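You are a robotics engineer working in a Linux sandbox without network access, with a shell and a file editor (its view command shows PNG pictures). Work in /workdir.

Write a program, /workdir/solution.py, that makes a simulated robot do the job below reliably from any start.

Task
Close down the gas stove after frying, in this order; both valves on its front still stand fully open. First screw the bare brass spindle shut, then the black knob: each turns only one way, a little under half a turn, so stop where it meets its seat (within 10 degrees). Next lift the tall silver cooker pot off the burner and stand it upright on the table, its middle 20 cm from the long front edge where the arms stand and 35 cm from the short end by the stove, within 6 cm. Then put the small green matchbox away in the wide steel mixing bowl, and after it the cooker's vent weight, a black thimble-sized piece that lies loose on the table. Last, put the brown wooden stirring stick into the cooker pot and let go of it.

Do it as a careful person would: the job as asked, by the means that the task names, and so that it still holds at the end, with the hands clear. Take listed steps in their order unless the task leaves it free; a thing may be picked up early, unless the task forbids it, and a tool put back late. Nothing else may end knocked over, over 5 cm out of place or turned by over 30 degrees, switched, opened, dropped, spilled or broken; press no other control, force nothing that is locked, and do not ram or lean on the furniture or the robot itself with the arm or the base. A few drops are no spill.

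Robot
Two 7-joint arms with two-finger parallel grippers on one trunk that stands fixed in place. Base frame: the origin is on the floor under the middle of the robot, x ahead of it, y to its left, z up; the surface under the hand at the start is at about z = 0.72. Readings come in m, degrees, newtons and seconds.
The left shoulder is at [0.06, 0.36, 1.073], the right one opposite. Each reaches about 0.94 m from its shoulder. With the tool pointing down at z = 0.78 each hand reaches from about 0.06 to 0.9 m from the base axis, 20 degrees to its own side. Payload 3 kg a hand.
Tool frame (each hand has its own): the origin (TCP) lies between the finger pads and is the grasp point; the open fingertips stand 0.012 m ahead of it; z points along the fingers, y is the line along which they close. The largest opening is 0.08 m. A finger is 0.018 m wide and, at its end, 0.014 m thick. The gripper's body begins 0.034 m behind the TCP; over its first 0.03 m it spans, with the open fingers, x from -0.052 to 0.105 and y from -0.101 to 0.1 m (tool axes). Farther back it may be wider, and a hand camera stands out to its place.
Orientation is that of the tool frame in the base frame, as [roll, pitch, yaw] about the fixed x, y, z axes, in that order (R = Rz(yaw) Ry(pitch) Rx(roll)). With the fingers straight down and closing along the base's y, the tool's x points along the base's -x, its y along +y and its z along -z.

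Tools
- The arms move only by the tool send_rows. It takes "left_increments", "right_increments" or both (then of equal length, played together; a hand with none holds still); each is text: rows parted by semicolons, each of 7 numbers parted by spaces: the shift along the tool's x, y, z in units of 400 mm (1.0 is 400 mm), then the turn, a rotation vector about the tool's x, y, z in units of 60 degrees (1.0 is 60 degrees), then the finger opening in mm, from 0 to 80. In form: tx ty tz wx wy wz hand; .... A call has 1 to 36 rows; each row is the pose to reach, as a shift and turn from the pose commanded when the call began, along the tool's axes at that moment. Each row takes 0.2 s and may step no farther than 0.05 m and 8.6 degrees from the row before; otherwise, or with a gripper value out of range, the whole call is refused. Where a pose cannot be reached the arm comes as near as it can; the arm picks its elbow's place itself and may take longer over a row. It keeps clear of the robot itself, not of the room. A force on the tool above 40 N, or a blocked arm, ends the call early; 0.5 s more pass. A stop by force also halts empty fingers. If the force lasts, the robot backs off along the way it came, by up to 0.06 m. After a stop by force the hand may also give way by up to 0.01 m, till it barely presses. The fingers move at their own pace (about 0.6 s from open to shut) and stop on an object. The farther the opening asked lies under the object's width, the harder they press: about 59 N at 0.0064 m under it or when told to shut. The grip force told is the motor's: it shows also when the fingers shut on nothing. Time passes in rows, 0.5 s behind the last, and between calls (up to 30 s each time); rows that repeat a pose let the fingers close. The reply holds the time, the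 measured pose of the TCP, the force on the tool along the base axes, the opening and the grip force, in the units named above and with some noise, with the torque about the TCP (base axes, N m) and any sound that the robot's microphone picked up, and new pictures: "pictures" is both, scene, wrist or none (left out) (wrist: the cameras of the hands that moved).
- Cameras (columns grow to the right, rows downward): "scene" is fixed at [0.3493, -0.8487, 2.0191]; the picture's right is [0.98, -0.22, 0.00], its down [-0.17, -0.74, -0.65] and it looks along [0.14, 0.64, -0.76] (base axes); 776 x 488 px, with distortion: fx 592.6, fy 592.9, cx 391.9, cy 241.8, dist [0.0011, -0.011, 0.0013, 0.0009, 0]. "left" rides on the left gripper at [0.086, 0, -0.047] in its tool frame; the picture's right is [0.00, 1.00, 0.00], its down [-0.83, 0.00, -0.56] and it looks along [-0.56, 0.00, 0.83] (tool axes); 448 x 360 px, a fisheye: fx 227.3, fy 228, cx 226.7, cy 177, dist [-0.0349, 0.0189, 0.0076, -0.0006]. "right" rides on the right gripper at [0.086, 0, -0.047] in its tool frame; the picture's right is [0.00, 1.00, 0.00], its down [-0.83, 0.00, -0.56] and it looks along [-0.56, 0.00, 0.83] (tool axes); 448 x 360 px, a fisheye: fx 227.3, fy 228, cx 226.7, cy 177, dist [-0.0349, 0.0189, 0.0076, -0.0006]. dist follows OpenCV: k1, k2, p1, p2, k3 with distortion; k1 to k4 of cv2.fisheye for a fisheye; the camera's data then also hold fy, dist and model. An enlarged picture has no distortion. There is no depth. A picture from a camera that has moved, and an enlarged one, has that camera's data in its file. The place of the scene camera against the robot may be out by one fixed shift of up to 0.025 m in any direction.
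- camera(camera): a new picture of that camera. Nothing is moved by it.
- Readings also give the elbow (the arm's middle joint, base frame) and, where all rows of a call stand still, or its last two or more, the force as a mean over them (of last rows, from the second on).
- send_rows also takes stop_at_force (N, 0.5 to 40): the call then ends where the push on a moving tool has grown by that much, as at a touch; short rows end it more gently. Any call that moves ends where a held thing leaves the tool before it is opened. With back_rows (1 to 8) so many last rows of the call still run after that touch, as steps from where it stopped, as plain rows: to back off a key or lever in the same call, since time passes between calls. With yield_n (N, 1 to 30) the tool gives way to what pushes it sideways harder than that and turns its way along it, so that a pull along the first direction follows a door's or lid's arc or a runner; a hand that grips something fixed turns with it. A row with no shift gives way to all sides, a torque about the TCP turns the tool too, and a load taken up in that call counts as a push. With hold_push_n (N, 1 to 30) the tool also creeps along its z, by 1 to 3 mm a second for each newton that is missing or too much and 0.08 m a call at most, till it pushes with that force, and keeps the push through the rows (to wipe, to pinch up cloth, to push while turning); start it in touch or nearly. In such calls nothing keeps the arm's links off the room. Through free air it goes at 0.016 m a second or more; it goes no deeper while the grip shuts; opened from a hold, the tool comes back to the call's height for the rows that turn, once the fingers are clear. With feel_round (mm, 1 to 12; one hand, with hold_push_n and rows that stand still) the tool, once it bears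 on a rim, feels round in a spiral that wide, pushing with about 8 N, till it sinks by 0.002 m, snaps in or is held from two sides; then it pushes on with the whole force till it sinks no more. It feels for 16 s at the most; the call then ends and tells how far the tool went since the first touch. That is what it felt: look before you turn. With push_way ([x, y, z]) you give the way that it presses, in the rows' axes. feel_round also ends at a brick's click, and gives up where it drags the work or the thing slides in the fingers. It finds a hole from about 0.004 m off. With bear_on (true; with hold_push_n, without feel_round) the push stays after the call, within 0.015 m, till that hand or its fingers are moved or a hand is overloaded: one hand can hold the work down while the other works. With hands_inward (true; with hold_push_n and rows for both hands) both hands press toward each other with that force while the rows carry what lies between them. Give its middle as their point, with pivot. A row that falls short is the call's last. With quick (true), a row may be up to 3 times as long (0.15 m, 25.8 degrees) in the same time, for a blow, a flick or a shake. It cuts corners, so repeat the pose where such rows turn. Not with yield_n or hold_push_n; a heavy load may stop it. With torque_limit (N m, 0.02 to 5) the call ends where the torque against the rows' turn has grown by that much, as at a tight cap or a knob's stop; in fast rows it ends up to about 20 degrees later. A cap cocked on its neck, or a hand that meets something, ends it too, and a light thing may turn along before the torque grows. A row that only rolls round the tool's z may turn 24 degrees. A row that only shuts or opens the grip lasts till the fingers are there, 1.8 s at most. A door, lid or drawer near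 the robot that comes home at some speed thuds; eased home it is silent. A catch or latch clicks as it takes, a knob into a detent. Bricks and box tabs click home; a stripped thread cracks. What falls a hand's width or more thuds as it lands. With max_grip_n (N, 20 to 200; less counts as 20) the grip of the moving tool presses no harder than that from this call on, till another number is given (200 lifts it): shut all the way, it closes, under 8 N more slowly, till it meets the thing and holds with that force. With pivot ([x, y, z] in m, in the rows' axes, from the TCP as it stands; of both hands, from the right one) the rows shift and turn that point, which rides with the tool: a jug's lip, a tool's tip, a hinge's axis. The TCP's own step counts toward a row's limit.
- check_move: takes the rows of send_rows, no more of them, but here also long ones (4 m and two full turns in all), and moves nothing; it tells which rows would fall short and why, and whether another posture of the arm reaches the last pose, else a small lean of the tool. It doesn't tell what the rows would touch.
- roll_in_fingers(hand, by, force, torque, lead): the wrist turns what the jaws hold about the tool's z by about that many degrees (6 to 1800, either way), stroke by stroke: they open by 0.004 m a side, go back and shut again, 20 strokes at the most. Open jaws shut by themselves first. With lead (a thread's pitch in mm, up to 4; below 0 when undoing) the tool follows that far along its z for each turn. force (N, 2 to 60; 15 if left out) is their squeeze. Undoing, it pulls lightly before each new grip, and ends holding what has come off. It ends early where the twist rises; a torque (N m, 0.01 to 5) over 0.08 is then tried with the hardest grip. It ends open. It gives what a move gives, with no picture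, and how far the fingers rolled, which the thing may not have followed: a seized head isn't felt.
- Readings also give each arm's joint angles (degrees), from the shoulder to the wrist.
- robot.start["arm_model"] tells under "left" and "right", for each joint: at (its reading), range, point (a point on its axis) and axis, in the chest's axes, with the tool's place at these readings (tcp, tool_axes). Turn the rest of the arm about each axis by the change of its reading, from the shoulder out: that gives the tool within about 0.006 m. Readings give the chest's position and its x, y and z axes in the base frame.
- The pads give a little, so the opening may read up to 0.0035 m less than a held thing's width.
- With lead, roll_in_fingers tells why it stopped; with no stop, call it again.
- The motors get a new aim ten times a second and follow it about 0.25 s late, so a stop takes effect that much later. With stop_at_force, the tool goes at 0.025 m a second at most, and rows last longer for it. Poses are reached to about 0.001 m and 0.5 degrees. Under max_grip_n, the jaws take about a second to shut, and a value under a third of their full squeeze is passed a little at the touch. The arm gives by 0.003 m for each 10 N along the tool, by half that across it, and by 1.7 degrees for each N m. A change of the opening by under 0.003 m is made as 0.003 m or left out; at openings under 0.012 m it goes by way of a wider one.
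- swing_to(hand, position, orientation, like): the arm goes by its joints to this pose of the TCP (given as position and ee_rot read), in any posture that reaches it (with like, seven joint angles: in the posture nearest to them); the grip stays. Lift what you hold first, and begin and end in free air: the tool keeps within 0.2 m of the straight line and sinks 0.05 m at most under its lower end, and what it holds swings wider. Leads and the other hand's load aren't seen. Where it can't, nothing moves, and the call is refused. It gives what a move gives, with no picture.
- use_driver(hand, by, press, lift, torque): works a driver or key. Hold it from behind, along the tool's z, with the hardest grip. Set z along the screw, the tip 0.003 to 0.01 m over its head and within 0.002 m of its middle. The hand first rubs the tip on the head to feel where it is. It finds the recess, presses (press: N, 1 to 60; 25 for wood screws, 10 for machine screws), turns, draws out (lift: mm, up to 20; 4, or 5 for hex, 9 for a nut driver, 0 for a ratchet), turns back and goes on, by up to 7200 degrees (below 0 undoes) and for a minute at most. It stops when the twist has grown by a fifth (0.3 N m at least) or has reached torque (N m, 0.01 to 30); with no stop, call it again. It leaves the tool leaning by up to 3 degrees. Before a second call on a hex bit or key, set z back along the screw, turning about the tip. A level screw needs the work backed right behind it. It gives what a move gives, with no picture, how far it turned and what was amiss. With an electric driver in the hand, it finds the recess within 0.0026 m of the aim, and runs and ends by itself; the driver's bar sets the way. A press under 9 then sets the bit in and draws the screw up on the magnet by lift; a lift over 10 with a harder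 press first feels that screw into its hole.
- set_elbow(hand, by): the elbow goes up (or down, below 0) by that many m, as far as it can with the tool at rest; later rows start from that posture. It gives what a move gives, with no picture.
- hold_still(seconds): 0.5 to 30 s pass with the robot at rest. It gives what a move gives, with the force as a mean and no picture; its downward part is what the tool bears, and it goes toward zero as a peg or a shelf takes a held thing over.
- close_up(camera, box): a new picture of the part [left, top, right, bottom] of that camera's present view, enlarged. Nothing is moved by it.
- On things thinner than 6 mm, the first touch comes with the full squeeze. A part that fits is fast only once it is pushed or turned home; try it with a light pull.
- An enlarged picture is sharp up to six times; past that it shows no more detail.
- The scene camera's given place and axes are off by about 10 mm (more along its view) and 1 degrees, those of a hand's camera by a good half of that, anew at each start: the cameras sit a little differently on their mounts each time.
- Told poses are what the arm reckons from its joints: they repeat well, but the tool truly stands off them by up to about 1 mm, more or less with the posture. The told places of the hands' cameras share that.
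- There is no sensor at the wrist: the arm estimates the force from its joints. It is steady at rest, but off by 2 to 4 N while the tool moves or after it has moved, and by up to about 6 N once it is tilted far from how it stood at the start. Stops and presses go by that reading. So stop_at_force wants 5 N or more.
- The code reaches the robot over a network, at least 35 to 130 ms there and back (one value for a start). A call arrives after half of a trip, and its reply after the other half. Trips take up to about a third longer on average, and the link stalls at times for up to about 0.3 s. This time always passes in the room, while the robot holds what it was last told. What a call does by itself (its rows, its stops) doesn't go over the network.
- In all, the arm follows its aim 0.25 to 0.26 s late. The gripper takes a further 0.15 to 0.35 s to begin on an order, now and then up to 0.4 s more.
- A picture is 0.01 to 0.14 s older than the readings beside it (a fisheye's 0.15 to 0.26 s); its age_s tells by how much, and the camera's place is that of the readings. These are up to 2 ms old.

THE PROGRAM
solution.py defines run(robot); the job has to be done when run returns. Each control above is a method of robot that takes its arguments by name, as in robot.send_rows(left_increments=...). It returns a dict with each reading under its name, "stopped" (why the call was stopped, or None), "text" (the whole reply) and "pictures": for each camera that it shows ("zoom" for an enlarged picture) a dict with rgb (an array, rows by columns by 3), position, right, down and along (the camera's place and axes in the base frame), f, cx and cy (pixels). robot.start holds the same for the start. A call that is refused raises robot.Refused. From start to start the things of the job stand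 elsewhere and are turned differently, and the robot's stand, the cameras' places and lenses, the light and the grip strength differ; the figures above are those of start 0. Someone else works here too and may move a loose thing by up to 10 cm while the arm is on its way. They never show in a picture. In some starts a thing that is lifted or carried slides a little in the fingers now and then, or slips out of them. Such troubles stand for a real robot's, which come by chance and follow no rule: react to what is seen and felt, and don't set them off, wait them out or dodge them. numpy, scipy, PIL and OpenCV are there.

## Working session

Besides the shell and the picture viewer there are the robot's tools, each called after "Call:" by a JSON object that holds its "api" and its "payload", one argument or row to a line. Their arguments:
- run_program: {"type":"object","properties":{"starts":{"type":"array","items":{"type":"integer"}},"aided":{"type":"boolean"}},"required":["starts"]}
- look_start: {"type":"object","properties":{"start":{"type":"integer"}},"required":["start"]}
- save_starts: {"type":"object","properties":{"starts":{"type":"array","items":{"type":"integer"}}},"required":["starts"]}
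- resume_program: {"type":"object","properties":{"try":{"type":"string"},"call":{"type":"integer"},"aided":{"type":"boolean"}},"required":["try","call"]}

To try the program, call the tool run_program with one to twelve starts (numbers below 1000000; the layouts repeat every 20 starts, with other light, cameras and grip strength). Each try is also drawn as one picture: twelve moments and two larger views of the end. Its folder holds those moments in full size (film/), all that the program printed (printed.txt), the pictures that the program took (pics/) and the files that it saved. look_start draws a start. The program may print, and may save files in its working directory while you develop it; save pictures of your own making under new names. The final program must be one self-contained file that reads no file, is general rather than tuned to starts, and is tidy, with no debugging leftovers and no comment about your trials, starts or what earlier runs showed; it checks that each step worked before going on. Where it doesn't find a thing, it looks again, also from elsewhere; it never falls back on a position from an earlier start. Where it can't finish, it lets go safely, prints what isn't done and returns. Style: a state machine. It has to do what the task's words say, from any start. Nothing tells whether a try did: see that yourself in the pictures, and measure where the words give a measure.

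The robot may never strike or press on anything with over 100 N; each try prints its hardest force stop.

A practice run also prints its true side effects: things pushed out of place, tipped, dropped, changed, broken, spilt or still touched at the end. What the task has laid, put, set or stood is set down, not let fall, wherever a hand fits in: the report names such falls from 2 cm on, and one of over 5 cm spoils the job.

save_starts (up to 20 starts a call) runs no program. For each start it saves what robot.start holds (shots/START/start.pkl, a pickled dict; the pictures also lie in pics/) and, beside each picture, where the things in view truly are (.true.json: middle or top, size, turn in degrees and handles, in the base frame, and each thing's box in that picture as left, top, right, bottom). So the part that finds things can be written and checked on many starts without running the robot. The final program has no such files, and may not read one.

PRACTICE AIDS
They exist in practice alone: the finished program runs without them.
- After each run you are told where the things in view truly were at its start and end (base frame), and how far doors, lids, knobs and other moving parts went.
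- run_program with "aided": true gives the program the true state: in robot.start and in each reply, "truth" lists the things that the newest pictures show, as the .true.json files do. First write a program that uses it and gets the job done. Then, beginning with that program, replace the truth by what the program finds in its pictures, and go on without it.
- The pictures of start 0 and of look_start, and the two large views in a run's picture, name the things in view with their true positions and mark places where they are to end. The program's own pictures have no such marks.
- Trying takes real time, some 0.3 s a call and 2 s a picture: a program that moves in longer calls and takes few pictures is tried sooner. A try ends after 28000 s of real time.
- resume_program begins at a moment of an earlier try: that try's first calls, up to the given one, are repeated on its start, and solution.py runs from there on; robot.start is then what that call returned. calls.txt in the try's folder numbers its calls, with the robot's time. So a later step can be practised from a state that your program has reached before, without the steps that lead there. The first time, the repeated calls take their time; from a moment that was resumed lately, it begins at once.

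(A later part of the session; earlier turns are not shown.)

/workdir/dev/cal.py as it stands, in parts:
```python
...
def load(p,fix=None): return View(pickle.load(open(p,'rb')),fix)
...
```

```bash
mkdir -p /workdir/src; cd /workdir; cat > src/a_geometry.py <<'EOF'
"""Close down a gas stove: shut both valves, take the pot off and tidy up.

Everything is found in the pictures of the two hand cameras. The job runs as a
state machine (see Job), and each state checks its result before it hands on.
Lengths are in metres and angles in degrees, in the robot's base frame.
"""
import math
from collections import Counter, namedtuple

import cv2
import numpy as np
from scipy.ndimage import gaussian_filter1d, map_coordinates, maximum_filter
from scipy.optimize import least_squares
from scipy.spatial.transform import Rotation

X, Y, Z = np.eye(3)
DOWN = np.diag([-1.0, 1.0, -1.0])       # fingers down, camera on the robot's side
CAMERA_AT = np.array([0.086, 0.0, -0.047])
CAMERA_AXES = np.array([[0.0, -0.8264, -0.5631], [1.0, 0.0, 0.0], [0.0, -0.5631, 0.8264]])
TIP_AHEAD, PALM_BEHIND = 0.012, 0.034

TABLE_Z = 0.72


# ---------------------------------------------------------------- geometry

def unit(vector):
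    return np.asarray(vector, float) / np.linalg.norm(vector)


def turn(axis, degrees):
    return Rotation.from_rotvec(unit(axis) * math.radians(degrees)).as_matrix()


def wrap(degrees, period=360.0):
    return (degrees + period / 2) % period - period / 2


def heading(vector):
    return math.degrees(math.atan2(vector[1], vector[0]))


def level(degrees):
    """The horizontal unit vector with this heading."""
    return turn(Z, degrees) @ X


def at_height(point, z):
    return np.array([point[0], point[1], z])


def apart(first, second):
    """Distance seen from above."""
    return math.hypot(first[0] - second[0], first[1] - second[1])


def downward(yaw, pitch=0.0):
    """A tool that points down; a positive pitch raises its camera side."""
    return turn(Z, yaw) @ turn(Y, pitch) @ DOWN


def angle_between(first, second):
    return math.degrees(Rotation.from_matrix(first.T @ second).magnitude())


class View:
    """A picture with its camera model, corrected by the mount's error."""

    def __init__(self, picture, mount=np.zeros(6)):
        self.rgb = np.asarray(picture["rgb"])
        self.gray = cv2.cvtColor(self.rgb, cv2.COLOR_RGB2GRAY).astype(np.float32)
        self.focal = np.array([picture["f"], picture.get("fy", picture["f"])], float)
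        self.centre = np.array([picture["cx"], picture["cy"]], float)
        self.lens = np.array(picture["dist"]) if picture.get("model") == "fisheye" else None
        axes = np.stack([picture["right"], picture["down"], picture["along"]], 1)
        self.place(np.array(picture["position"], float), axes, mount)

    def place(self, position, axes, mount):
        axes = Rotation.from_matrix(axes).as_matrix()
        self.position = position + axes @ mount[:3]
        self.axes = axes @ Rotation.from_rotvec(mount[3:]).as_matrix()

    def _lens_gain(self, angle):
        return np.polyval([*self.lens[::-1], 1.0], angle * angle)

    def project(self, points):
        local = (np.asarray(points) - self.position) @ self.axes
        across, depth = local[..., :2], local[..., 2]
        if self.lens is None:
            gain = 1.0 / np.maximum(depth, 1e-6)
        else:
            radius = np.maximum(np.linalg.norm(across, axis=-1), 1e-9)
            angle = np.arctan2(radius, depth)
            gain = angle * self._lens_gain(angle) / radius
        return across * gain[..., None] * self.focal + self.centre

    def ray(self, pixel):
        across = (np.asarray(pixel, float) - self.centre) / self.focal
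        if self.lens is None:
            return self.axes @ unit([*across, 1.0])
        bent = angle = max(np.linalg.norm(across), 1e-9)
        for _ in range(8):
            angle = bent / self._lens_gain(angle)
        return self.axes @ np.array([*(across * math.sin(angle) / bent), math.cos(angle)])

    def shows(self, points):
        """Which points lie inside the picture, and off the gripper's body."""
        pixels = self.project(points)
        local = (np.asarray(points) - self.position) @ self.axes
        size = np.array(self.gray.shape[::-1])
        inside = np.all((pixels > 1) & (pixels < size - 2), axis=-1)
        ahead = local[..., 2] > 0.5 * np.linalg.norm(local, axis=-1)
        return inside & ahead & (local[..., 1] < 0.7 * local[..., 2])

    def sample(self, points):
        """The colours at a grid of points."""
        pixels = np.clip(self.project(points), -1e4, 1e4).astype(np.float32)
        return cv2.remap(self.rgb, pixels[..., 0], pixels[..., 1], cv2.INTER_LINEAR)

    def brightness(self, pixels):
        return map_coordinates(self.gray, [pixels[..., 1], pixels[..., 0]], order=1, mode="nearest")


def triangulate(origins, directions):
    """The point nearest to several rays, and by how much the worst ray misses it."""
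    across = [np.eye(3) - np.outer(way, way) for way in map(unit, directions)]
    point = np.linalg.solve(sum(across), sum(m @ o for m, o in zip(across, origins)))
    return point, max(np.linalg.norm(m @ (point - o)) for m, o in zip(across, origins))


EOF
cat > src/c_arm.py <<'EOF'
# ---------------------------------------------------------------- the arms

class Setback(Exception):
    """A step did not work out; the state machine tries it afresh."""


class Arm:
    """One arm with its gripper and its camera."""

    def __init__(self, robot, side):
        self.robot, self.side = robot, side
        self.sign = 1 if side == "left" else -1
        self.shoulder = np.array([0.06, 0.36 * self.sign, 1.073])
        self.readings = {}
        self.take(robot.start)
        self.aim = self.pose
        self.jaws = min(80.0, self.opening * 1000)
        self.mount = np.zeros(6)

    def take(self, reply):
        prefix = self.side + "_"
        self.readings.update({key[len(prefix):]: value for key, value in reply.items() if key.startswith(prefix)})

    @property
    def pose(self):
        axes = Rotation.from_euler("xyz", self.readings["ee_rot"], degrees=True).as_matrix()
        return np.array(self.readings["position"], float), axes

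    @property
    def opening(self):
        return self.readings["opening"]

    @property
    def force(self):
        return np.array(self.readings["force"], float)

    def easy_yaw(self, position):
        """The yaw that leaves the last joint in the middle of its range."""
        return heading(position - self.shoulder) - 45 * self.sign

    def _yaw_and_lean(self, position, axes):
        way = np.cross(-Z, axes[:, 2])
        size = np.linalg.norm(way)
        lean = way * math.atan2(size, -axes[2, 2]) / max(size, 1e-9)
        upright = Rotation.from_rotvec(-lean).as_matrix() @ axes
        easy = self.easy_yaw(position)
        return easy + wrap(heading(-upright[:, 0]) - easy), lean

    def _line(self, start, end, step):
        """Poses from start to end, turning the way that the wrist allows."""
        (yaw0, lean0), (yaw1, lean1) = self._yaw_and_lean(*start), self._yaw_and_lean(*end)
        if abs(wrap(yaw1 - yaw0)) < 20:
            yaw1 = yaw0 + wrap(yaw1 - yaw0)
        swing = math.hypot(yaw1 - yaw0, math.degrees(np.linalg.norm(lean1 - lean0)))
        count = max(1, math.ceil(np.linalg.norm(end[0] - start[0]) / step), math.ceil(swing / 5.5))
        return [(start[0] + (end[0] - start[0]) * t,
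                 Rotation.from_rotvec(lean0 + (lean1 - lean0) * t).as_matrix() @ downward(yaw0 + (yaw1 - yaw0) * t))
                for t in np.linspace(0, 1, count + 1)[1:]]

    def follow(self, way, step=0.035, jaws=None, rest=0, **options):
        """Go through the poses of way; returns why the arm was stopped, or None."""
        if jaws is not None:
            self.jaws = float(np.clip(jaws, 0, 80))
        poses, last = [], self.aim
        for pose in way:
            poses += self._line(last, pose, step)
            last = pose
        poses += [last] * rest
        for first in range(0, len(poses), 36):
            part = poses[first:first + 36]
            origin, frame = self.aim
            rows = [[*(frame.T @ (position - origin) / 0.4),
                     *(Rotation.from_matrix(frame.T @ axes).as_rotvec(degrees=True) / 60), self.jaws]
                    for position, axes in part]
            text = ";".join(" ".join(f"{value:.6f}" for value in row) for row in rows)
            reply = self.robot.send_rows(**{self.side + "_increments": text}, **options)
            self.take(reply)
            self.reply = reply
            self.aim = self.pose if reply["stopped"] else part[-1]
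            if reply["stopped"]:
                return reply["stopped"]
        return None

    def is_at(self, position, axes, within):
        here, frame = self.pose
        return np.linalg.norm(here - position) < within and angle_between(frame, axes) < within * 600

    def move(self, position, axes=None, within=0.003, **options):
        """Go straight to a pose through free air, and make sure that the tool is there."""
        goal = (np.array(position, float), self.aim[1] if axes is None else axes)
        for _ in range(3):
            stopped = self.follow([goal], **options)
            if stopped:
                raise Setback(f"the {self.side} arm was stopped ({stopped})")
            if self.is_at(*goal, within):
                return
            print('short',np.round((self.pose[0]-goal[0])*1000,1),round(angle_between(self.pose[1],goal[1]),1),{k:v for k,v in self.reply.items() if not k.startswith(('left_','right_','text','chest','pictures','time_s','stopped','truth'))},self.readings['joint angles'])
            self.aim = self.pose
        raise Setback(f"the {self.side} arm does not reach {np.round(goal[0], 2)}")

    def grip(self, jaws, **options):
        return self.follow([self.aim], jaws=jaws, rest=5, **options)

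    def look(self):
        return View(self.robot.camera(camera=self.side)["pictures"][self.side], self.mount)

    def enlarge(self, view, points, least=75):
        """An enlarged picture of the part of view that holds these points."""
        pixels = view.project(np.reshape(points, (-1, 3)))
        size = np.array(view.gray.shape[::-1])
        side = int(np.clip(np.ptp(pixels, axis=0).max(), least, size.min()))
        corner = np.clip((pixels.min(0) + pixels.max(0) - side) / 2, 0, size - side).astype(int)
        box = [int(value) for value in (*corner, *(corner + side))]
        return View(self.robot.close_up(camera=self.side, box=box)["pictures"]["zoom"], self.mount)


EOF
cat > dev/e9.py <<'EOF'
import pickle
OUT=unit([-0.848,0,0.530]); UP=np.cross(Y,OUT)
def facing(side,up,roll):
    y=turn(OUT,roll)@Y
    return Rotation.from_rotvec(side*UP+up*Y,degrees=True).as_matrix()@np.stack([np.cross(y,-OUT),y,-OUT],1)
def cube(p,r): return p+r*np.array([[i,j,k] for i in(-1,1) for j in(-1,1) for k in(-1,1)])
def run(robot):
    T=robot.start['truth']; T=T['things'] if isinstance(T,dict) and 'things' in T else T; T={t['name']:t for t in T}
    off=np.array(T['pressure cooker pot']['centre'])-[0.833,0.253,0.913]
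    L,R=Arm(robot,'left'),Arm(robot,'right'); out={'off':off,'truth':T}
    def keep(n,A,v):
        d=dict(v.__dict__); d.pop('gray'); d['pose']=A.pose; d['opening']=A.opening; out[n]=d; return v
    def cam(A,p,Rm,**k): A.move(np.array(p)-Rm@CAMERA_AT,Rm,**k)
    def shot(A,n,p=None,r=0,least=75):
        v=keep(n,A,A.look())
        if p is not None: keep(n+'z',A,A.enlarge(v,cube(p,r),least))
        return v
    park=lambda A:A.move([0.33,0.52*A.sign,1.18],DOWN)
    park(R); park(L)
    for A in (L,R):
        for op in (20,80):
            A.grip(op); v=A.look(); p,F=A.pose
            for s in ((0,) if op==20 else (-1,1)):
                keep(f'{A.side}_f{op}_{s}',A,A.enlarge(v,p+F@[0.003,s*0.05,0],least=130 if s==0 else 110))
        cam(A,[0.36,0.22*A.sign,1.22],downward(0,20)); shot(A,A.side+'_s0')
        cam(A,[0.42,0.14*A.sign if A is L else -0.1,1.12],downward(0,-5)); shot(A,A.side+'_s1')
        piv=np.array([0.671,0.272 if A is L else -0.092,0.788])+off
        for k,s in enumerate((-1,1)):
            cam(A,piv+0.21*turn(Y,8)@OUT+Y*0.06*s,facing(0,38,0)); shot(A,f'{A.side}_v{k}',piv+OUT*0.02,0.02)
        if A is L:
            c=np.array([0.833,0.253,0.98])+off
            cam(A,c+[-0.17,0,0.25],DOWN); shot(A,'pot',c,0.08)
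        for n in (('matchbox','wooden stirring stick') if A is L else ('steel mixing bowl','cooker vent weight')):
            if n not in T: print('no',n); continue
            p=np.array(T[n]['centre']); yaw=A.easy_yaw(p)+wrap(T[n]['yaw']-A.easy_yaw(p),180)
            try:
                A.move(at_height(p,1.0),downward(yaw)); A.move(at_height(p,0.9)); shot(A,n.split()[-1],p,T[n]['size'][0]*0.4+0.02); A.move(at_height(p,1.0))
            except Setback as e: print(n,e)
        park(A)
    pickle.dump(out,open('data.pkl','wb'))
EOF
cat src/a_geometry.py src/c_arm.py dev/e9.py > solution.py
```

```text
(no output)
```

Call:
{"api": "run_program", "payload": {
  "starts": [0,8],
  "aided": true
}}

```text
start 0: the program ran to its end; ended at 68 s after 60 calls; force stops 0; side effects: none; picture: runs/013_start0/film.png
truly, at the start (base frame, m): black gas knob middle [0.661, -0.092, 0.795], turned to 160.0 degrees (shut 0.0, open 160.0); pressure cooker pot middle [0.833, 0.253, 0.913], turned -90.0 degrees; cooking table top [0.535, -0.316, 0.72], turned -90.0 degrees; matchbox middle [0.572, 0.228, 0.727], turned -42.0 degrees; steel mixing bowl middle [0.272, -0.136, 0.751], turned 73.0 degrees; cooker vent weight middle [0.279, -0.287, 0.729], turned 101.0 degrees; wooden stirring stick middle [0.303, 0.286, 0.724], turned 175.0 degrees; plus key middle [0.703, -0.107, 0.9], slid to -0.0 (shut 0.0, open 0.002); power key middle [0.694, -0.147, 0.898], slid to -0.0 (shut 0.0, open 0.002); minus key middle [0.709, -0.017, 0.9], slid to -0.0 (shut 0.0, open 0.002); blue jar lid middle [0.598, -0.189, 0.838], turned -90.0 degrees; egg middle [0.824, -0.102, 0.927], turned 169.0 degrees; egg middle [0.83, -0.048, 0.927], turned 22.0 degrees
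truly, at the end (base frame, m): black gas knob middle [0.661, -0.092, 0.795], turned to 160.0 degrees (shut 0.0, open 160.0); pressure cooker pot middle [0.833, 0.253, 0.913], turned -90.0 degrees; cooking table top [0.535, -0.316, 0.72], turned -90.0 degrees; matchbox middle [0.572, 0.228, 0.727], turned -42.0 degrees; steel mixing bowl middle [0.272, -0.136, 0.751], turned 73.0 degrees; cooker vent weight middle [0.279, -0.287, 0.729], turned 101.0 degrees; wooden stirring stick middle [0.303, 0.286, 0.724], turned 175.0 degrees
truly, parts that move: black gas knob turns from 0 (shut) to 160 (open) degrees: 160 at the start, 160 to 160 on the way, 160 at the end; plus key slides from 0 (shut) to 2 (open) mm: -0 at the start, -0 to -0 on the way, -0 at the end; power key slides from 0 (shut) to 2 (open) mm: -0 at the start, -0 to -0 on the way, -0 at the end; minus key slides from 0 (shut) to 2 (open) mm: -0 at the start, -0 to -0 on the way, -0 at the end; brass gas spindle turns from 0 (shut) to 160 (open) degrees: 160 at the start, 160 to 160 on the way, 160 at the end; matchbox tray slides from 0 (shut) to 36 (open) mm: 0 at the start, 0 to 0 on the way, 0 at the end
short [ 0.6 -0.5 70.8] 0.3 {'right hand out of reach, approached as far as the arm can': "row 1 (row 1: the arm would meet the robot's body; short by 0.004 m and 0.0 degrees)", "right joints allow a turn about the tool's z of": [40.0, 0.0]} [73.5, -97.2, -61.6, 173.7, -62.3, 100.0, -32.9]
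short [ 0.  -0.1 70.7] 0.1 {'right hand out of reach, approached as far as the arm can': 'row 1 (row 1: joint 2, 4 at its end (1 is at the shoulder); short by 0.024 m and 0.0 degrees)', "right joints allow a turn about the tool's z of": [40.0, 0.0]} [74.2, -98.4, -62.0, 173.7, -62.9, 101.3, -32.4]
short [ 0.  -0.1 70.7] 0.1 {'right hand out of reach, approached as far as the arm can': 'row 1 (row 1: joint 2, 4 at its end (1 is at the shoulder); short by 0.024 m and 0.0 degrees)', "right joints allow a turn about the tool's z of": [40.0, 0.0]} [74.2, -98.4, -61.9, 173.7, -62.9, 101.3, -32.4]
cooker vent weight the right arm does not reach [ 0.28 -0.29  0.9 ]

start 8: the program crashed; ended at 24 s after 22 calls; force stops 0; side effects: none; picture: runs/013_start8/film.png
truly, at the start (base frame, m): brass gas spindle middle [0.761, 0.372, 0.795], turned to 160.0 degrees (shut 0.0, open 160.0); black gas knob middle [0.761, 0.008, 0.795], turned to 160.0 degrees (shut 0.0, open 160.0); pressure cooker pot middle [0.933, 0.353, 0.913], turned -90.0 degrees; cooking table top [0.635, -0.216, 0.72], turned -90.0 degrees; matchbox middle [0.672, 0.328, 0.727], turned -42.0 degrees; steel mixing bowl middle [0.349, -0.121, 0.751], turned -8.0 degrees; cooker vent weight middle [0.288, -0.287, 0.729], turned -108.0 degrees; wooden stirring stick middle [0.523, 0.441, 0.724], turned 19.0 degrees; blue jar lid middle [0.698, -0.089, 0.838], turned -90.0 degrees; power key middle [0.794, -0.047, 0.898], slid to -0.0 (shut 0.0, open 0.002); plus key middle [0.803, -0.007, 0.9], slid to -0.0 (shut 0.0, open 0.002)
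truly, at the end (base frame, m): brass gas spindle middle [0.761, 0.372, 0.795], turned to 160.0 degrees (shut 0.0, open 160.0); black gas knob middle [0.761, 0.008, 0.795], turned to 160.0 degrees (shut 0.0, open 160.0); pressure cooker pot middle [0.933, 0.353, 0.913], turned -90.0 degrees; cooking table top [0.635, -0.216, 0.72], turned -90.0 degrees; matchbox middle [0.672, 0.328, 0.727], turned -42.0 degrees; steel mixing bowl middle [0.349, -0.121, 0.751], turned -8.0 degrees; cooker vent weight middle [0.288, -0.287, 0.729], turned -108.0 degrees; wooden stirring stick middle [0.523, 0.441, 0.724], turned 19.0 degrees; spent match middle [0.806, 0.321, 0.826], turned 47.0 degrees; spent match middle [0.819, 0.298, 0.826], turned 42.0 degrees; minus key middle [0.809, 0.083, 0.9], slid to -0.0 (shut 0.0, open 0.002); egg middle [0.93, 0.052, 0.927], turned 22.0 degrees; gas stove middle [0.928, 0.176, 0.782], turned -90.0 degrees; egg middle [0.996, 0.051, 0.927], turned 115.0 degrees; bunched plastic bag middle [0.698, 0.42, 0.734]; dry peel flake middle [0.746, 0.33, 0.721], turned -100.0 degrees
truly, parts that move: brass gas spindle turns from 0 (shut) to 160 (open) degrees: 160 at the start, 160 to 160 on the way, 160 at the end; black gas knob turns from 0 (shut) to 160 (open) degrees: 160 at the start, 160 to 160 on the way, 160 at the end; power key slides from 0 (shut) to 2 (open) mm: -0 at the start, -0 to -0 on the way, -0 at the end; plus key slides from 0 (shut) to 2 (open) mm: -0 at the start, -0 to -0 on the way, -0 at the end; minus key slides from 0 (shut) to 2 (open) mm: -0 at the start, -0 to -0 on the way, -0 at the end; matchbox tray slides from 0 (shut) to 36 (open) mm: 0 at the start, 0 to 0 on the way, 0 at the end
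short [-22.3  12.4 -42.2] 3.3 {'left hand out of reach, approached as far as the arm can': 'row 9 (row 9: the arm is stretched; short by 0.018 m and 1.0 degrees)', "left joints allow a turn about the tool's z of": [210.0, -120.0]} [-2.1, 54.7, 6.0, 24.4, -4.8, 97.7, 0.5]
short [-22.7  12.3 -42.2] 3.2 {'left hand out of reach, approached as far as the arm can': 'row 1 (row 1: the arm is stretched; short by 0.024 m and 2.0 degrees)', "left joints allow a turn about the tool's z of": [210.0, -120.0]} [-2.0, 52.4, 5.0, 28.6, -3.8, 95.9, 0.5]
short [-23.3  12.3 -40.9] 3.1 {'left hand out of reach, approached as far as the arm can': 'row 1 (row 1: the arm is stretched; short by 0.024 m and 2.0 degrees)', "left joints allow a turn about the tool's z of": [210.0, -120.0]} [-1.9, 52.5, 4.8, 28.2, -3.7, 96.2, 0.4]
Traceback (most recent call last):
  File "solution.py", line 278, in run
    cam(A,c+[-0.17,0,0.25],DOWN); shot(A,'pot',c,0.08)
    ~~~^^^^^^^^^^^^^^^^^^^^^^^^^
  File "solution.py", line 259, in cam
    def cam(A,p,Rm,**k): A.move(np.array(p)-Rm@CAMERA_AT,Rm,**k)
                         ~~~~~~^^^^^^^^^^^^^^^^^^^^^^^^^^^^^^^^^
  File "solution.py", line 229, in move
    raise Setback(f"the {self.side} arm does not reach {np.round(goal[0], 2)}")
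<run_path>.Setback: the left arm does not reach [0.85 0.35 1.18]
```

```bash
cd /workdir; cat > dev/e10.py <<'EOF'
def run(robot):
    L,R=Arm(robot,'left'),Arm(robot,'right')
    park=lambda A:A.move([0.33,0.55*A.sign,1.18],DOWN)
    park(R); park(L); print(L.readings['joint angles'],R.readings['joint angles'])
    def chk(A,way,show=False):
        o,f=A.aim; poses=[]; last=A.aim
        for w in way:
            ln=A._line(last,w,0.1); poses+=ln[::-1][::4][::-1]; last=w
        text=';'.join(' '.join('%.5f'%v for v in [*(f.T@(p-o)/0.4),*(Rotation.from_matrix(f.T@a).as_rotvec(degrees=True)/60),50]) for p,a in poses)
        r=robot.check_move(**{A.side+'_increments':text})
        if show: print({k:v for k,v in r.items() if k!='truth'})
        return r
    for p in ([0.45,-0.3,0.73],[0.279,-0.287,0.73]):
        p=np.array(p); F=downward(0)
        chk(R,[(at_height(p,1.0),F),(p,F),(at_height(p,0.92),F)],True)
EOF
cat src/a_geometry.py src/c_arm.py dev/e10.py > solution.py
```

```text
(no output)
```

Call:
{"api": "run_program", "payload": {
  "starts": [0],
  "aided": true
}}

```text
start 0: the program ran to its end; ended at 6 s after 4 calls; force stops 0; side effects: none; picture: runs/014_start0/film.png
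truly, at the start (base frame, m): black gas knob middle [0.661, -0.092, 0.795], turned to 160.0 degrees (shut 0.0, open 160.0); pressure cooker pot middle [0.833, 0.253, 0.913], turned -90.0 degrees; cooking table top [0.535, -0.316, 0.72], turned -90.0 degrees; matchbox middle [0.572, 0.228, 0.727], turned -42.0 degrees; steel mixing bowl middle [0.272, -0.136, 0.751], turned 73.0 degrees; cooker vent weight middle [0.279, -0.287, 0.729], turned 101.0 degrees; wooden stirring stick middle [0.303, 0.286, 0.724], turned 175.0 degrees; plus key middle [0.703, -0.107, 0.9], slid to -0.0 (shut 0.0, open 0.002); power key middle [0.694, -0.147, 0.898], slid to -0.0 (shut 0.0, open 0.002); minus key middle [0.709, -0.017, 0.9], slid to -0.0 (shut 0.0, open 0.002); blue jar lid middle [0.598, -0.189, 0.838], turned -90.0 degrees; egg middle [0.824, -0.102, 0.927], turned 169.0 degrees; egg middle [0.83, -0.048, 0.927], turned 22.0 degrees
truly, at the end (base frame, m): black gas knob middle [0.661, -0.092, 0.795], turned to 160.0 degrees (shut 0.0, open 160.0); pressure cooker pot middle [0.833, 0.253, 0.913], turned -90.0 degrees; cooking table top [0.535, -0.316, 0.72], turned -90.0 degrees; matchbox middle [0.572, 0.228, 0.727], turned -42.0 degrees; steel mixing bowl middle [0.272, -0.136, 0.751], turned 73.0 degrees; cooker vent weight middle [0.279, -0.287, 0.729], turned 101.0 degrees; wooden stirring stick middle [0.303, 0.286, 0.724], turned 175.0 degrees
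truly, parts that move: black gas knob turns from 0 (shut) to 160 (open) degrees: 160 at the start, 160 to 160 on the way, 160 at the end; plus key slides from 0 (shut) to 2 (open) mm: -0 at the start, -0 to -0 on the way, -0 at the end; power key slides from 0 (shut) to 2 (open) mm: -0 at the start, -0 to -0 on the way, -0 at the end; minus key slides from 0 (shut) to 2 (open) mm: -0 at the start, -0 to -0 on the way, -0 at the end
[-11.9, -44.4, -17.1, 140.5, -11.8, 82.7, -22.7] [3.2, -48.5, -27.1, 139.7, -19.9, 85.8, -14.0]
{'stopped': None, 'text': 'every row is in reach', 'every row is in reach': '', 'pictures': {}}
{'stopped': None, 'text': "right hand would fall short: row 2, 3 (row 2: the arm would meet the robot's body; short by 0.24 m and 0.0 degrees; no clear posture reaches the last pose from here; it does with the tool turned by [-15.0, 0.0, 0.0] degrees about the base axes)", 'right hand would fall short': "row 2, 3 (row 2: the arm would meet the robot's body; short by 0.24 m and 0.0 degrees; no clear posture reaches the last pose from here; it does with the tool turned by [-15.0, 0.0, 0.0] degrees about the base axes)", 'pictures': {}}
```

```bash
cd /workdir; python - <<'EOF'
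s=open('dev/e10.py').read()
s=s[:s.index("    for p in ([0.45")]+'''    ys=np.arange(-0.6,0.56,0.08); print('y    ',' '.join('%5.2f'%y for y in ys))
    for x in (0.19,0.25,0.31,0.37,0.45,0.55,0.68):
        row=[]
        for y in ys:
            p=np.array([x,y,0.73]); az=heading(p-R.shoulder); d=apart(p,R.shoulder); o=''
            if 0.42<d<0.66 and x>0.3: row.append('    .'); continue
            for pitch in ((0,15,30) if d<0.5 else (0,-15,-30)):
                F=downward(az,pitch); t=chk(R,[(p-F[:,2]*0.25,F),(p,F),(p-F[:,2]*0.15,F)])['text']
                o+='o' if 'short' not in t else 'b' if 'body' in t else 's' if 'stretch' in t else 'j'
            row.append('%5s'%o)
        print('%5.2f'%x,' '.join(row))
'''
open('dev/e10.py','w').write(s)
EOF
cat src/a_geometry.py src/c_arm.py dev/e10.py > solution.py
```

```text
(no output)
```

Call:
{"api": "run_program", "payload": {
  "starts": [0],
  "aided": true
}}

```text
start 0: the program ran to its end; ended at 38 s after 233 calls; force stops 0; side effects: none; picture: runs/015_start0/film.png
truly, at the start (base frame, m): black gas knob middle [0.661, -0.092, 0.795], turned to 160.0 degrees (shut 0.0, open 160.0); pressure cooker pot middle [0.833, 0.253, 0.913], turned -90.0 degrees; cooking table top [0.535, -0.316, 0.72], turned -90.0 degrees; matchbox middle [0.572, 0.228, 0.727], turned -42.0 degrees; steel mixing bowl middle [0.272, -0.136, 0.751], turned 73.0 degrees; cooker vent weight middle [0.279, -0.287, 0.729], turned 101.0 degrees; wooden stirring stick middle [0.303, 0.286, 0.724], turned 175.0 degrees; plus key middle [0.703, -0.107, 0.9], slid to -0.0 (shut 0.0, open 0.002); power key middle [0.694, -0.147, 0.898], slid to -0.0 (shut 0.0, open 0.002); minus key middle [0.709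, -0.017, 0.9], slid to -0.0 (shut 0.0, open 0.002); blue jar lid middle [0.598, -0.189, 0.838], turned -90.0 degrees; egg middle [0.824, -0.102, 0.927], turned 169.0 degrees; egg middle [0.83, -0.048, 0.927], turned 22.0 degrees
truly, at the end (base frame, m): black gas knob middle [0.661, -0.092, 0.795], turned to 160.0 degrees (shut 0.0, open 160.0); pressure cooker pot middle [0.833, 0.253, 0.913], turned -90.0 degrees; cooking table top [0.535, -0.316, 0.72], turned -90.0 degrees; matchbox middle [0.572, 0.228, 0.727], turned -42.0 degrees; steel mixing bowl middle [0.272, -0.136, 0.751], turned 73.0 degrees; cooker vent weight middle [0.279, -0.287, 0.729], turned 101.0 degrees; wooden stirring stick middle [0.303, 0.286, 0.724], turned 175.0 degrees
truly, parts that move: black gas knob turns from 0 (shut) to 160 (open) degrees: 160 at the start, 160 to 160 on the way, 160 at the end; plus key slides from 0 (shut) to 2 (open) mm: -0 at the start, -0 to -0 on the way, -0 at the end; power key slides from 0 (shut) to 2 (open) mm: -0 at the start, -0 to -0 on the way, -0 at the end; minus key slides from 0 (shut) to 2 (open) mm: -0 at the start, -0 to -0 on the way, -0 at the end
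[-11.9, -44.4, -17.0, 140.4, -11.7, 82.7, -22.6] [3.2, -48.5, -27.1, 139.7, -19.9, 85.8, -14.0]
y     -0.60 -0.52 -0.44 -0.36 -0.28 -0.20 -0.12 -0.04  0.04  0.12  0.20  0.28  0.36  0.44  0.52
 0.19   ooo   boo   bjb   jjb   jjb   jbb   bbb   bbb   bbb   bjb   jbb   jjj   jjb   jjj   jjj
 0.25   ooo   joo   boo   joo   joo   joo   ooo   ooo   ooo   ooj   ooj   boo   jjb   sjj   sjj
 0.31   ooo   ooo   ooo   joo   ooo   ooo   ooo   ooo     .     .     .   ooo   ooo   soo   sjs
 0.37   ooo   ooo   ooo   ooo   ooo   ooo   ooo     .     .     .     .   ooo   ooo   sso   sss
 0.45     .     .   ooo   ooo   ooo     .     .     .     .     .   ooo   ooo   soo   sss   sss
 0.55     .     .     .     .     .     .     .     .     .   ooo   ooo   soo   sso   sss   sss
 0.68   ooo     .     .     .     .     .   ooo   ooo   ooo   ooo   soo   sss   sss   sss   sss
```

```bash
cd /workdir; python - <<'EOF'
s=open('src/c_arm.py').read()
s=s.replace('''    def follow(self, way''','''    def _rows(self, poses):
        origin, frame = self.aim
        rows = [[*(frame.T @ (position - origin) / 0.4),
                 *(Rotation.from_matrix(frame.T @ axes).as_rotvec(degrees=True) / 60), self.jaws]
                for position, axes in poses]
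        return {self.side + "_increments": ";".join(" ".join(f"{value:.6f}" for value in row) for row in rows)}

    def reaches(self, way):
        """Whether the arm could go through these poses from where it is."""
        poses = []
        for start, end in zip([self.aim, *way], way):
            poses += self._line(start, end, 1.0)[::-8][::-1]
        try:
            return "fall short" not in self.robot.check_move(**self._rows(poses))["text"]
        except self.robot.Refused:
            return False

    def follow(self, way''')
a=s.index("            origin, frame = self.aim\n            rows"); b=s.index("            self.take(reply)")
s=s[:a]+"            reply = self.robot.send_rows(**self._rows(part), **options)\n"+s[b:]
open('src/c_arm.py','w').write(s)
s=open('dev/e9.py').read()
s=s.replace("cam(A,c+[-0.17,0,0.25],DOWN)","cam(A,c+[-0.26,0,0.2],downward(0,-12))")
s=s.replace("""            try:
                A.move(at_height(p,1.0),downward(yaw)); A.move(at_height(p,0.9)); shot(A,n.split()[-1],p,T[n]['size'][0]*0.4+0.02); A.move(at_height(p,1.0))
""","""            az=heading(p-A.shoulder)
            try:
                for F in (downward(yaw),downward(az,15),downward(az,30),downward(az-60*A.sign,0),downward(az,40)):
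                    way=[(p-F[:,2]*0.3,F),(p-F[:,2]*0.16,F)]
                    if A.reaches(way): break
                else: print('unreachable',n); continue
                A.move(*way[0]); A.move(*way[1]); shot(A,n.split()[-1],p,T[n]['size'][0]*0.4+0.02); A.move(*way[0])
""")
open('dev/e9.py','w').write(s)
EOF
cat src/a_geometry.py src/c_arm.py dev/e9.py > solution.py
```

```text
(no output)
```

Call:
{"api": "run_program", "payload": {
  "starts": [28,25,36,23,31,26],
  "aided": true
}}

```text
start 28: the program ran to its end; ended at 74 s after 66 calls; force stops 0; side effects: none; picture: runs/016_start28/film.png
truly, at the start (base frame, m): black gas knob middle [0.761, 0.008, 0.795], turned to 160.0 degrees (shut 0.0, open 160.0); pressure cooker pot middle [0.933, 0.353, 0.913], turned -90.0 degrees; cooking table top [0.635, -0.216, 0.72], turned -90.0 degrees; matchbox middle [0.672, 0.328, 0.727], turned -42.0 degrees; steel mixing bowl middle [0.349, -0.121, 0.751], turned -8.0 degrees; cooker vent weight middle [0.288, -0.287, 0.729], turned -108.0 degrees; wooden stirring stick middle [0.523, 0.441, 0.724], turned 19.0 degrees; power key middle [0.794, -0.047, 0.898], slid to -0.0 (shut 0.0, open 0.002); plus key middle [0.803, -0.007, 0.9], slid to -0.0 (shut 0.0, open 0.002); blue jar lid middle [0.698, -0.089, 0.838], turned -90.0 degrees; minus key middle [0.809, 0.083, 0.9], slid to -0.0 (shut 0.0, open 0.002)
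truly, at the end (base frame, m): black gas knob middle [0.761, 0.008, 0.795], turned to 160.0 degrees (shut 0.0, open 160.0); pressure cooker pot middle [0.933, 0.353, 0.913], turned -90.0 degrees; cooking table top [0.635, -0.216, 0.72], turned -90.0 degrees; matchbox middle [0.672, 0.328, 0.727], turned -42.0 degrees; steel mixing bowl middle [0.349, -0.121, 0.751], turned -8.0 degrees; cooker vent weight middle [0.288, -0.287, 0.729], turned -108.0 degrees; wooden stirring stick middle [0.523, 0.441, 0.724], turned 19.0 degrees
truly, parts that move: black gas knob turns from 0 (shut) to 160 (open) degrees: 160 at the start, 160 to 160 on the way, 160 at the end; power key slides from 0 (shut) to 2 (open) mm: -0 at the start, -0 to -0 on the way, -0 at the end; plus key slides from 0 (shut) to 2 (open) mm: -0 at the start, -0 to -0 on the way, -0 at the end; minus key slides from 0 (shut) to 2 (open) mm: -0 at the start, -0 to -0 on the way, -0 at the end; brass gas spindle turns from 0 (shut) to 160 (open) degrees: 160 at the start, 160 to 160 on the way, 160 at the end; matchbox tray slides from 0 (shut) to 36 (open) mm: 0 at the start, 0 to 0 on the way, 0 at the end

start 25: the program ran to its end; ended at 70 s after 67 calls; force stops 0; side effects: none; picture: runs/016_start25/film.png
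truly, at the start (base frame, m): brass gas spindle middle [0.661, 0.322, 0.795], turned to 160.0 degrees (shut 0.0, open 160.0); black gas knob middle [0.661, -0.042, 0.795], turned to 160.0 degrees (shut 0.0, open 160.0); pressure cooker pot middle [0.833, 0.303, 0.913], turned -90.0 degrees; cooking table top [0.535, -0.266, 0.72], turned -90.0 degrees; matchbox middle [0.572, 0.278, 0.727], turned -42.0 degrees; steel mixing bowl middle [0.384, -0.086, 0.751], turned -21.0 degrees; cooker vent weight middle [0.207, -0.218, 0.729], turned 91.0 degrees; wooden stirring stick middle [0.283, 0.35, 0.724], turned 7.0 degrees; power key middle [0.694, -0.097, 0.898], slid to -0.0 (shut 0.0, open 0.002); plus key middle [0.703, -0.057, 0.9], slid to -0.0 (shut 0.0, open 0.002); blue jar lid middle [0.598, -0.139, 0.838], turned -90.0 degrees; minus key middle [0.709, 0.033, 0.9], slid to -0.0 (shut 0.0, open 0.002); egg middle [0.824, -0.052, 0.927], turned 169.0 degrees; egg middle [0.83, 0.002, 0.927], turned 22.0 degrees; egg middle [0.875, -0.056, 0.927], turned -178.0 degrees; induction cooktop middle [0.833, -0.023, 0.872], turned -94.0 degrees
truly, at the end (base frame, m): brass gas spindle middle [0.661, 0.322, 0.795], turned to 160.0 degrees (shut 0.0, open 160.0); black gas knob middle [0.661, -0.042, 0.795], turned to 160.0 degrees (shut 0.0, open 160.0); pressure cooker pot middle [0.833, 0.303, 0.913], turned -90.0 degrees; cooking table top [0.535, -0.266, 0.72], turned -90.0 degrees; matchbox middle [0.572, 0.278, 0.727], turned -42.0 degrees; steel mixing bowl middle [0.384, -0.086, 0.751], turned -21.0 degrees; cooker vent weight middle [0.207, -0.218, 0.729], turned 91.0 degrees; wooden stirring stick middle [0.283, 0.35, 0.724], turned 7.0 degrees
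truly, parts that move: brass gas spindle turns from 0 (shut) to 160 (open) degrees: 160 at the start, 160 to 160 on the way, 160 at the end; black gas knob turns from 0 (shut) to 160 (open) degrees: 160 at the start, 160 to 160 on the way, 160 at the end; power key slides from 0 (shut) to 2 (open) mm: -0 at the start, -0 to -0 on the way, -0 at the end; plus key slides from 0 (shut) to 2 (open) mm: -0 at the start, -0 to -0 on the way, -0 at the end; minus key slides from 0 (shut) to 2 (open) mm: -0 at the start, -0 to -0 on the way, -0 at the end; matchbox tray slides from 0 (shut) to 36 (open) mm: 0 at the start, 0 to 0 on the way, 0 at the end

start 36: the program ran to its end; ended at 66 s after 65 calls; force stops 0; side effects: none; picture: runs/016_start36/film.png
truly, at the start (base frame, m): brass gas spindle middle [0.661, 0.222, 0.795], turned to 160.0 degrees (shut 0.0, open 160.0); black gas knob middle [0.661, -0.142, 0.795], turned to 160.0 degrees (shut 0.0, open 160.0); pressure cooker pot middle [0.833, 0.203, 0.913], turned -90.0 degrees; cooking table top [0.535, -0.366, 0.72], turned -90.0 degrees; matchbox middle [0.572, 0.178, 0.727], turned -42.0 degrees; steel mixing bowl middle [0.361, -0.202, 0.751], turned -116.0 degrees; cooker vent weight middle [0.44, -0.511, 0.729], turned 106.0 degrees; wooden stirring stick middle [0.376, 0.126, 0.724], turned -111.0 degrees; power key middle [0.694, -0.197, 0.898], slid to -0.0 (shut 0.0, open 0.002); plus key middle [0.703, -0.157, 0.9], slid to -0.0 (shut 0.0, open 0.002); blue jar lid middle [0.598, -0.239, 0.838], turned -90.0 degrees; egg middle [0.824, -0.152, 0.927], turned 169.0 degrees; minus key middle [0.709, -0.067, 0.9], slid to -0.0 (shut 0.0, open 0.002); egg middle [0.83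, -0.098, 0.927], turned 22.0 degrees; egg middle [0.875, -0.156, 0.927], turned -178.0 degrees; turmeric jar middle [0.598, -0.239, 0.781], turned -90.0 degrees
truly, at the end (base frame, m): brass gas spindle middle [0.661, 0.222, 0.795], turned to 160.0 degrees (shut 0.0, open 160.0); black gas knob middle [0.661, -0.142, 0.795], turned to 160.0 degrees (shut 0.0, open 160.0); pressure cooker pot middle [0.833, 0.203, 0.913], turned -90.0 degrees; cooking table top [0.535, -0.366, 0.72], turned -90.0 degrees; matchbox middle [0.572, 0.178, 0.727], turned -42.0 degrees; steel mixing bowl middle [0.361, -0.202, 0.751], turned -116.0 degrees; cooker vent weight middle [0.44, -0.511, 0.729], turned 106.0 degrees; wooden stirring stick middle [0.376, 0.126, 0.724], turned -111.0 degrees
truly, parts that move: brass gas spindle turns from 0 (shut) to 160 (open) degrees: 160 at the start, 160 to 160 on the way, 160 at the end; black gas knob turns from 0 (shut) to 160 (open) degrees: 160 at the start, 160 to 160 on the way, 160 at the end; power key slides from 0 (shut) to 2 (open) mm: -0 at the start, -0 to -0 on the way, -0 at the end; plus key slides from 0 (shut) to 2 (open) mm: -0 at the start, -0 to -0 on the way, -0 at the end; minus key slides from 0 (shut) to 2 (open) mm: -0 at the start, -0 to -0 on the way, -0 at the end; matchbox tray slides from 0 (shut) to 36 (open) mm: 0 at the start, 0 to 0 on the way, 0 at the end

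start 23: the program ran to its end; ended at 67 s after 65 calls; force stops 0; side effects: none; picture: runs/016_start23/film.png
truly, at the start (base frame, m): black gas knob middle [0.661, -0.092, 0.795], turned to 160.0 degrees (shut 0.0, open 160.0); pressure cooker pot middle [0.833, 0.253, 0.913], turned -90.0 degrees; cooking table top [0.535, -0.316, 0.72], turned -90.0 degrees; matchbox middle [0.572, 0.228, 0.727], turned -42.0 degrees; steel mixing bowl middle [0.342, -0.322, 0.751], turned -109.0 degrees; cooker vent weight middle [0.477, -0.345, 0.729], turned -28.0 degrees; wooden stirring stick middle [0.388, 0.252, 0.724], turned 8.0 degrees; power key middle [0.694, -0.147, 0.898], slid to -0.0 (shut 0.0, open 0.002); blue jar lid middle [0.598, -0.189, 0.838], turned -90.0 degrees; egg middle [0.823, -0.102, 0.927], turned 169.0 degrees; egg middle [0.83, -0.048, 0.927], turned 22.0 degrees; egg middle [0.875, -0.106, 0.927], turned -178.0 degrees; induction cooktop middle [0.832, -0.073, 0.872], turned -94.0 degrees; turmeric jar middle [0.598, -0.189, 0.781], turned -90.0 degrees
truly, at the end (base frame, m): black gas knob middle [0.661, -0.092, 0.795], turned to 160.0 degrees (shut 0.0, open 160.0); pressure cooker pot middle [0.833, 0.253, 0.913], turned -90.0 degrees; cooking table top [0.535, -0.316, 0.72], turned -90.0 degrees; matchbox middle [0.572, 0.228, 0.727], turned -42.0 degrees; steel mixing bowl middle [0.342, -0.322, 0.751], turned -109.0 degrees; cooker vent weight middle [0.477, -0.345, 0.729], turned -28.0 degrees; wooden stirring stick middle [0.388, 0.252, 0.724], turned 8.0 degrees
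truly, parts that move: black gas knob turns from 0 (shut) to 160 (open) degrees: 160 at the start, 160 to 160 on the way, 160 at the end; power key slides from 0 (shut) to 2 (open) mm: -0 at the start, -0 to -0 on the way, -0 at the end; brass gas spindle turns from 0 (shut) to 160 (open) degrees: 160 at the start, 160 to 160 on the way, 160 at the end; matchbox tray slides from 0 (shut) to 36 (open) mm: 0 at the start, 0 to 0 on the way, 0 at the end; minus key slides from 0 (shut) to 2 (open) mm: -0 at the start, -0 to -0 on the way, -0 at the end; plus key slides from 0 (shut) to 2 (open) mm: -0 at the start, -0 to -0 on the way, -0 at the end

start 31: the program ran to its end; ended at 67 s after 66 calls; force stops 0; side effects: none; picture: runs/016_start31/film.png
truly, at the start (base frame, m): black gas knob middle [0.711, -0.092, 0.795], turned to 160.0 degrees (shut 0.0, open 160.0); pressure cooker pot middle [0.883, 0.253, 0.913], turned -90.0 degrees; cooking table top [0.585, -0.316, 0.72], turned -90.0 degrees; matchbox middle [0.622, 0.228, 0.727], turned -42.0 degrees; steel mixing bowl middle [0.337, -0.162, 0.751], turned -178.0 degrees; cooker vent weight middle [0.296, -0.315, 0.729], turned 159.0 degrees; wooden stirring stick middle [0.374, 0.159, 0.724], turned -102.0 degrees; power key middle [0.744, -0.147, 0.898], slid to -0.0 (shut 0.0, open 0.002); plus key middle [0.753, -0.107, 0.9], slid to -0.0 (shut 0.0, open 0.002); minus key middle [0.759, -0.017, 0.9], slid to -0.0 (shut 0.0, open 0.002); blue jar lid middle [0.648, -0.189, 0.838], turned -90.0 degrees; egg middle [0.873, -0.102, 0.927], turned 169.0 degrees; egg middle [0.88, -0.048, 0.927], turned 22.0 degrees
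truly, at the end (base frame, m): black gas knob middle [0.711, -0.092, 0.795], turned to 160.0 degrees (shut 0.0, open 160.0); pressure cooker pot middle [0.883, 0.253, 0.913], turned -90.0 degrees; cooking table top [0.585, -0.316, 0.72], turned -90.0 degrees; matchbox middle [0.622, 0.228, 0.727], turned -42.0 degrees; steel mixing bowl middle [0.337, -0.162, 0.751], turned -178.0 degrees; cooker vent weight middle [0.296, -0.315, 0.729], turned 159.0 degrees; wooden stirring stick middle [0.374, 0.159, 0.724], turned -102.0 degrees
truly, parts that move: black gas knob turns from 0 (shut) to 160 (open) degrees: 160 at the start, 160 to 160 on the way, 160 at the end; power key slides from 0 (shut) to 2 (open) mm: -0 at the start, -0 to -0 on the way, -0 at the end; plus key slides from 0 (shut) to 2 (open) mm: -0 at the start, -0 to -0 on the way, -0 at the end; minus key slides from 0 (shut) to 2 (open) mm: -0 at the start, -0 to -0 on the way, -0 at the end; brass gas spindle turns from 0 (shut) to 160 (open) degrees: 160 at the start, 160 to 160 on the way, 160 at the end; matchbox tray slides from 0 (shut) to 36 (open) mm: 0 at the start, 0 to 0 on the way, 0 at the end

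start 26: the program ran to its end; ended at 70 s after 65 calls; force stops 0; side effects: none; picture: runs/016_start26/film.png
truly, at the start (base frame, m): black gas knob middle [0.661, -0.092, 0.795], turned to 160.0 degrees (shut 0.0, open 160.0); pressure cooker pot middle [0.833, 0.253, 0.913], turned -90.0 degrees; cooking table top [0.535, -0.316, 0.72], turned -90.0 degrees; matchbox middle [0.572, 0.228, 0.727], turned -42.0 degrees; steel mixing bowl middle [0.26, -0.195, 0.751], turned 1.0 degrees; cooker vent weight middle [0.398, -0.281, 0.729], turned 27.0 degrees; wooden stirring stick middle [0.479, 0.405, 0.724], turned 175.0 degrees; plus key middle [0.703, -0.107, 0.9], slid to -0.0 (shut 0.0, open 0.002); power key middle [0.694, -0.147, 0.898], slid to -0.0 (shut 0.0, open 0.002); minus key middle [0.709, -0.017, 0.9], slid to -0.0 (shut 0.0, open 0.002); egg middle [0.823, -0.102, 0.927], turned 169.0 degrees; egg middle [0.83, -0.048, 0.927], turned 22.0 degrees; blue jar lid middle [0.598, -0.189, 0.838], turned -90.0 degrees
truly, at the end (base frame, m): brass gas spindle middle [0.661, 0.272, 0.795], turned to 160.0 degrees (shut 0.0, open 160.0); black gas knob middle [0.661, -0.092, 0.795], turned to 160.0 degrees (shut 0.0, open 160.0); pressure cooker pot middle [0.833, 0.253, 0.913], turned -90.0 degrees; cooking table top [0.535, -0.316, 0.72], turned -90.0 degrees; matchbox middle [0.572, 0.228, 0.727], turned -42.0 degrees; steel mixing bowl middle [0.26, -0.195, 0.751], turned 1.0 degrees; cooker vent weight middle [0.398, -0.281, 0.729], turned 27.0 degrees; wooden stirring stick middle [0.479, 0.405, 0.724], turned 175.0 degrees
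truly, parts that move: black gas knob turns from 0 (shut) to 160 (open) degrees: 160 at the start, 160 to 160 on the way, 160 at the end; plus key slides from 0 (shut) to 2 (open) mm: -0 at the start, -0 to -0 on the way, -0 at the end; power key slides from 0 (shut) to 2 (open) mm: -0 at the start, -0 to -0 on the way, -0 at the end; minus key slides from 0 (shut) to 2 (open) mm: -0 at the start, -0 to -0 on the way, -0 at the end; brass gas spindle turns from 0 (shut) to 160 (open) degrees: 160 at the start, 160 to 160 on the way, 160 at the end; matchbox tray slides from 0 (shut) to 36 (open) mm: 0 at the start, 0 to 0 on the way, 0 at the end
```

```bash
cd /workdir
cat > dev/ds.py <<'EOF'
import glob,pickle,sys,os
exec(''.join(open(f).read() for f in sorted(glob.glob('/workdir/src/[ab]*.py'))))
np.set_printoptions(precision=4, suppress=True, linewidth=170)
def mk(d,mount=np.zeros(6)):
    v=View.__new__(View); v.__dict__.update(d); v.gray=cv2.cvtColor(v.rgb,cv2.COLOR_RGB2GRAY).astype(np.float32); v.told=(d['position'],d['axes']); v.place(*v.told,mount); return v
def sets():
    for f in sorted(glob.glob('/workdir/runs/01[3-9]_*/data.pkl')):
        yield f.split('/')[-2],pickle.load(open(f,'rb'))
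def montage(ims,cols,out='/workdir/v/m.png',scale=1):
    ims=[i if i.ndim==3 else np.dstack([np.clip(i,0,255).astype(np.uint8)]*3) for i in ims]
    H=max(i.shape[0] for i in ims); W=max(i.shape[1] for i in ims); M=np.zeros((H*((len(ims)+cols-1)//cols),W*cols,3),np.uint8)
    for k,i in enumerate(ims): y,x=k//cols*H,k%cols*W; M[y:y+i.shape[0],x:x+i.shape[1]]=i
    cv2.imwrite(out,cv2.resize(M[:,:,::-1],None,fx=scale,fy=scale,interpolation=cv2.INTER_AREA))
EOF
python - <<'EOF'
exec(open('dev/ds.py').read())
S=dict(sets()); d=S['016_start25']; ks=[k for k in d if k not in('off','truth')]; print(ks)
montage([d[k]['rgb'] for k in ks],7,scale=0.64)
EOF
```

```text
['left_f20_0', 'left_f80_-1', 'left_f80_1', 'left_s0', 'left_s1', 'left_v0', 'left_v0z', 'left_v1', 'left_v1z', 'pot', 'potz', 'matchbox', 'matchboxz', 'stick', 'stickz', 'right_f20_0', 'right_f80_-1', 'right_f80_1', 'right_s0', 'right_s1', 'right_v0', 'right_v0z', 'right_v1', 'right_v1z', 'bowl', 'bowlz', 'weight', 'weightz']
```

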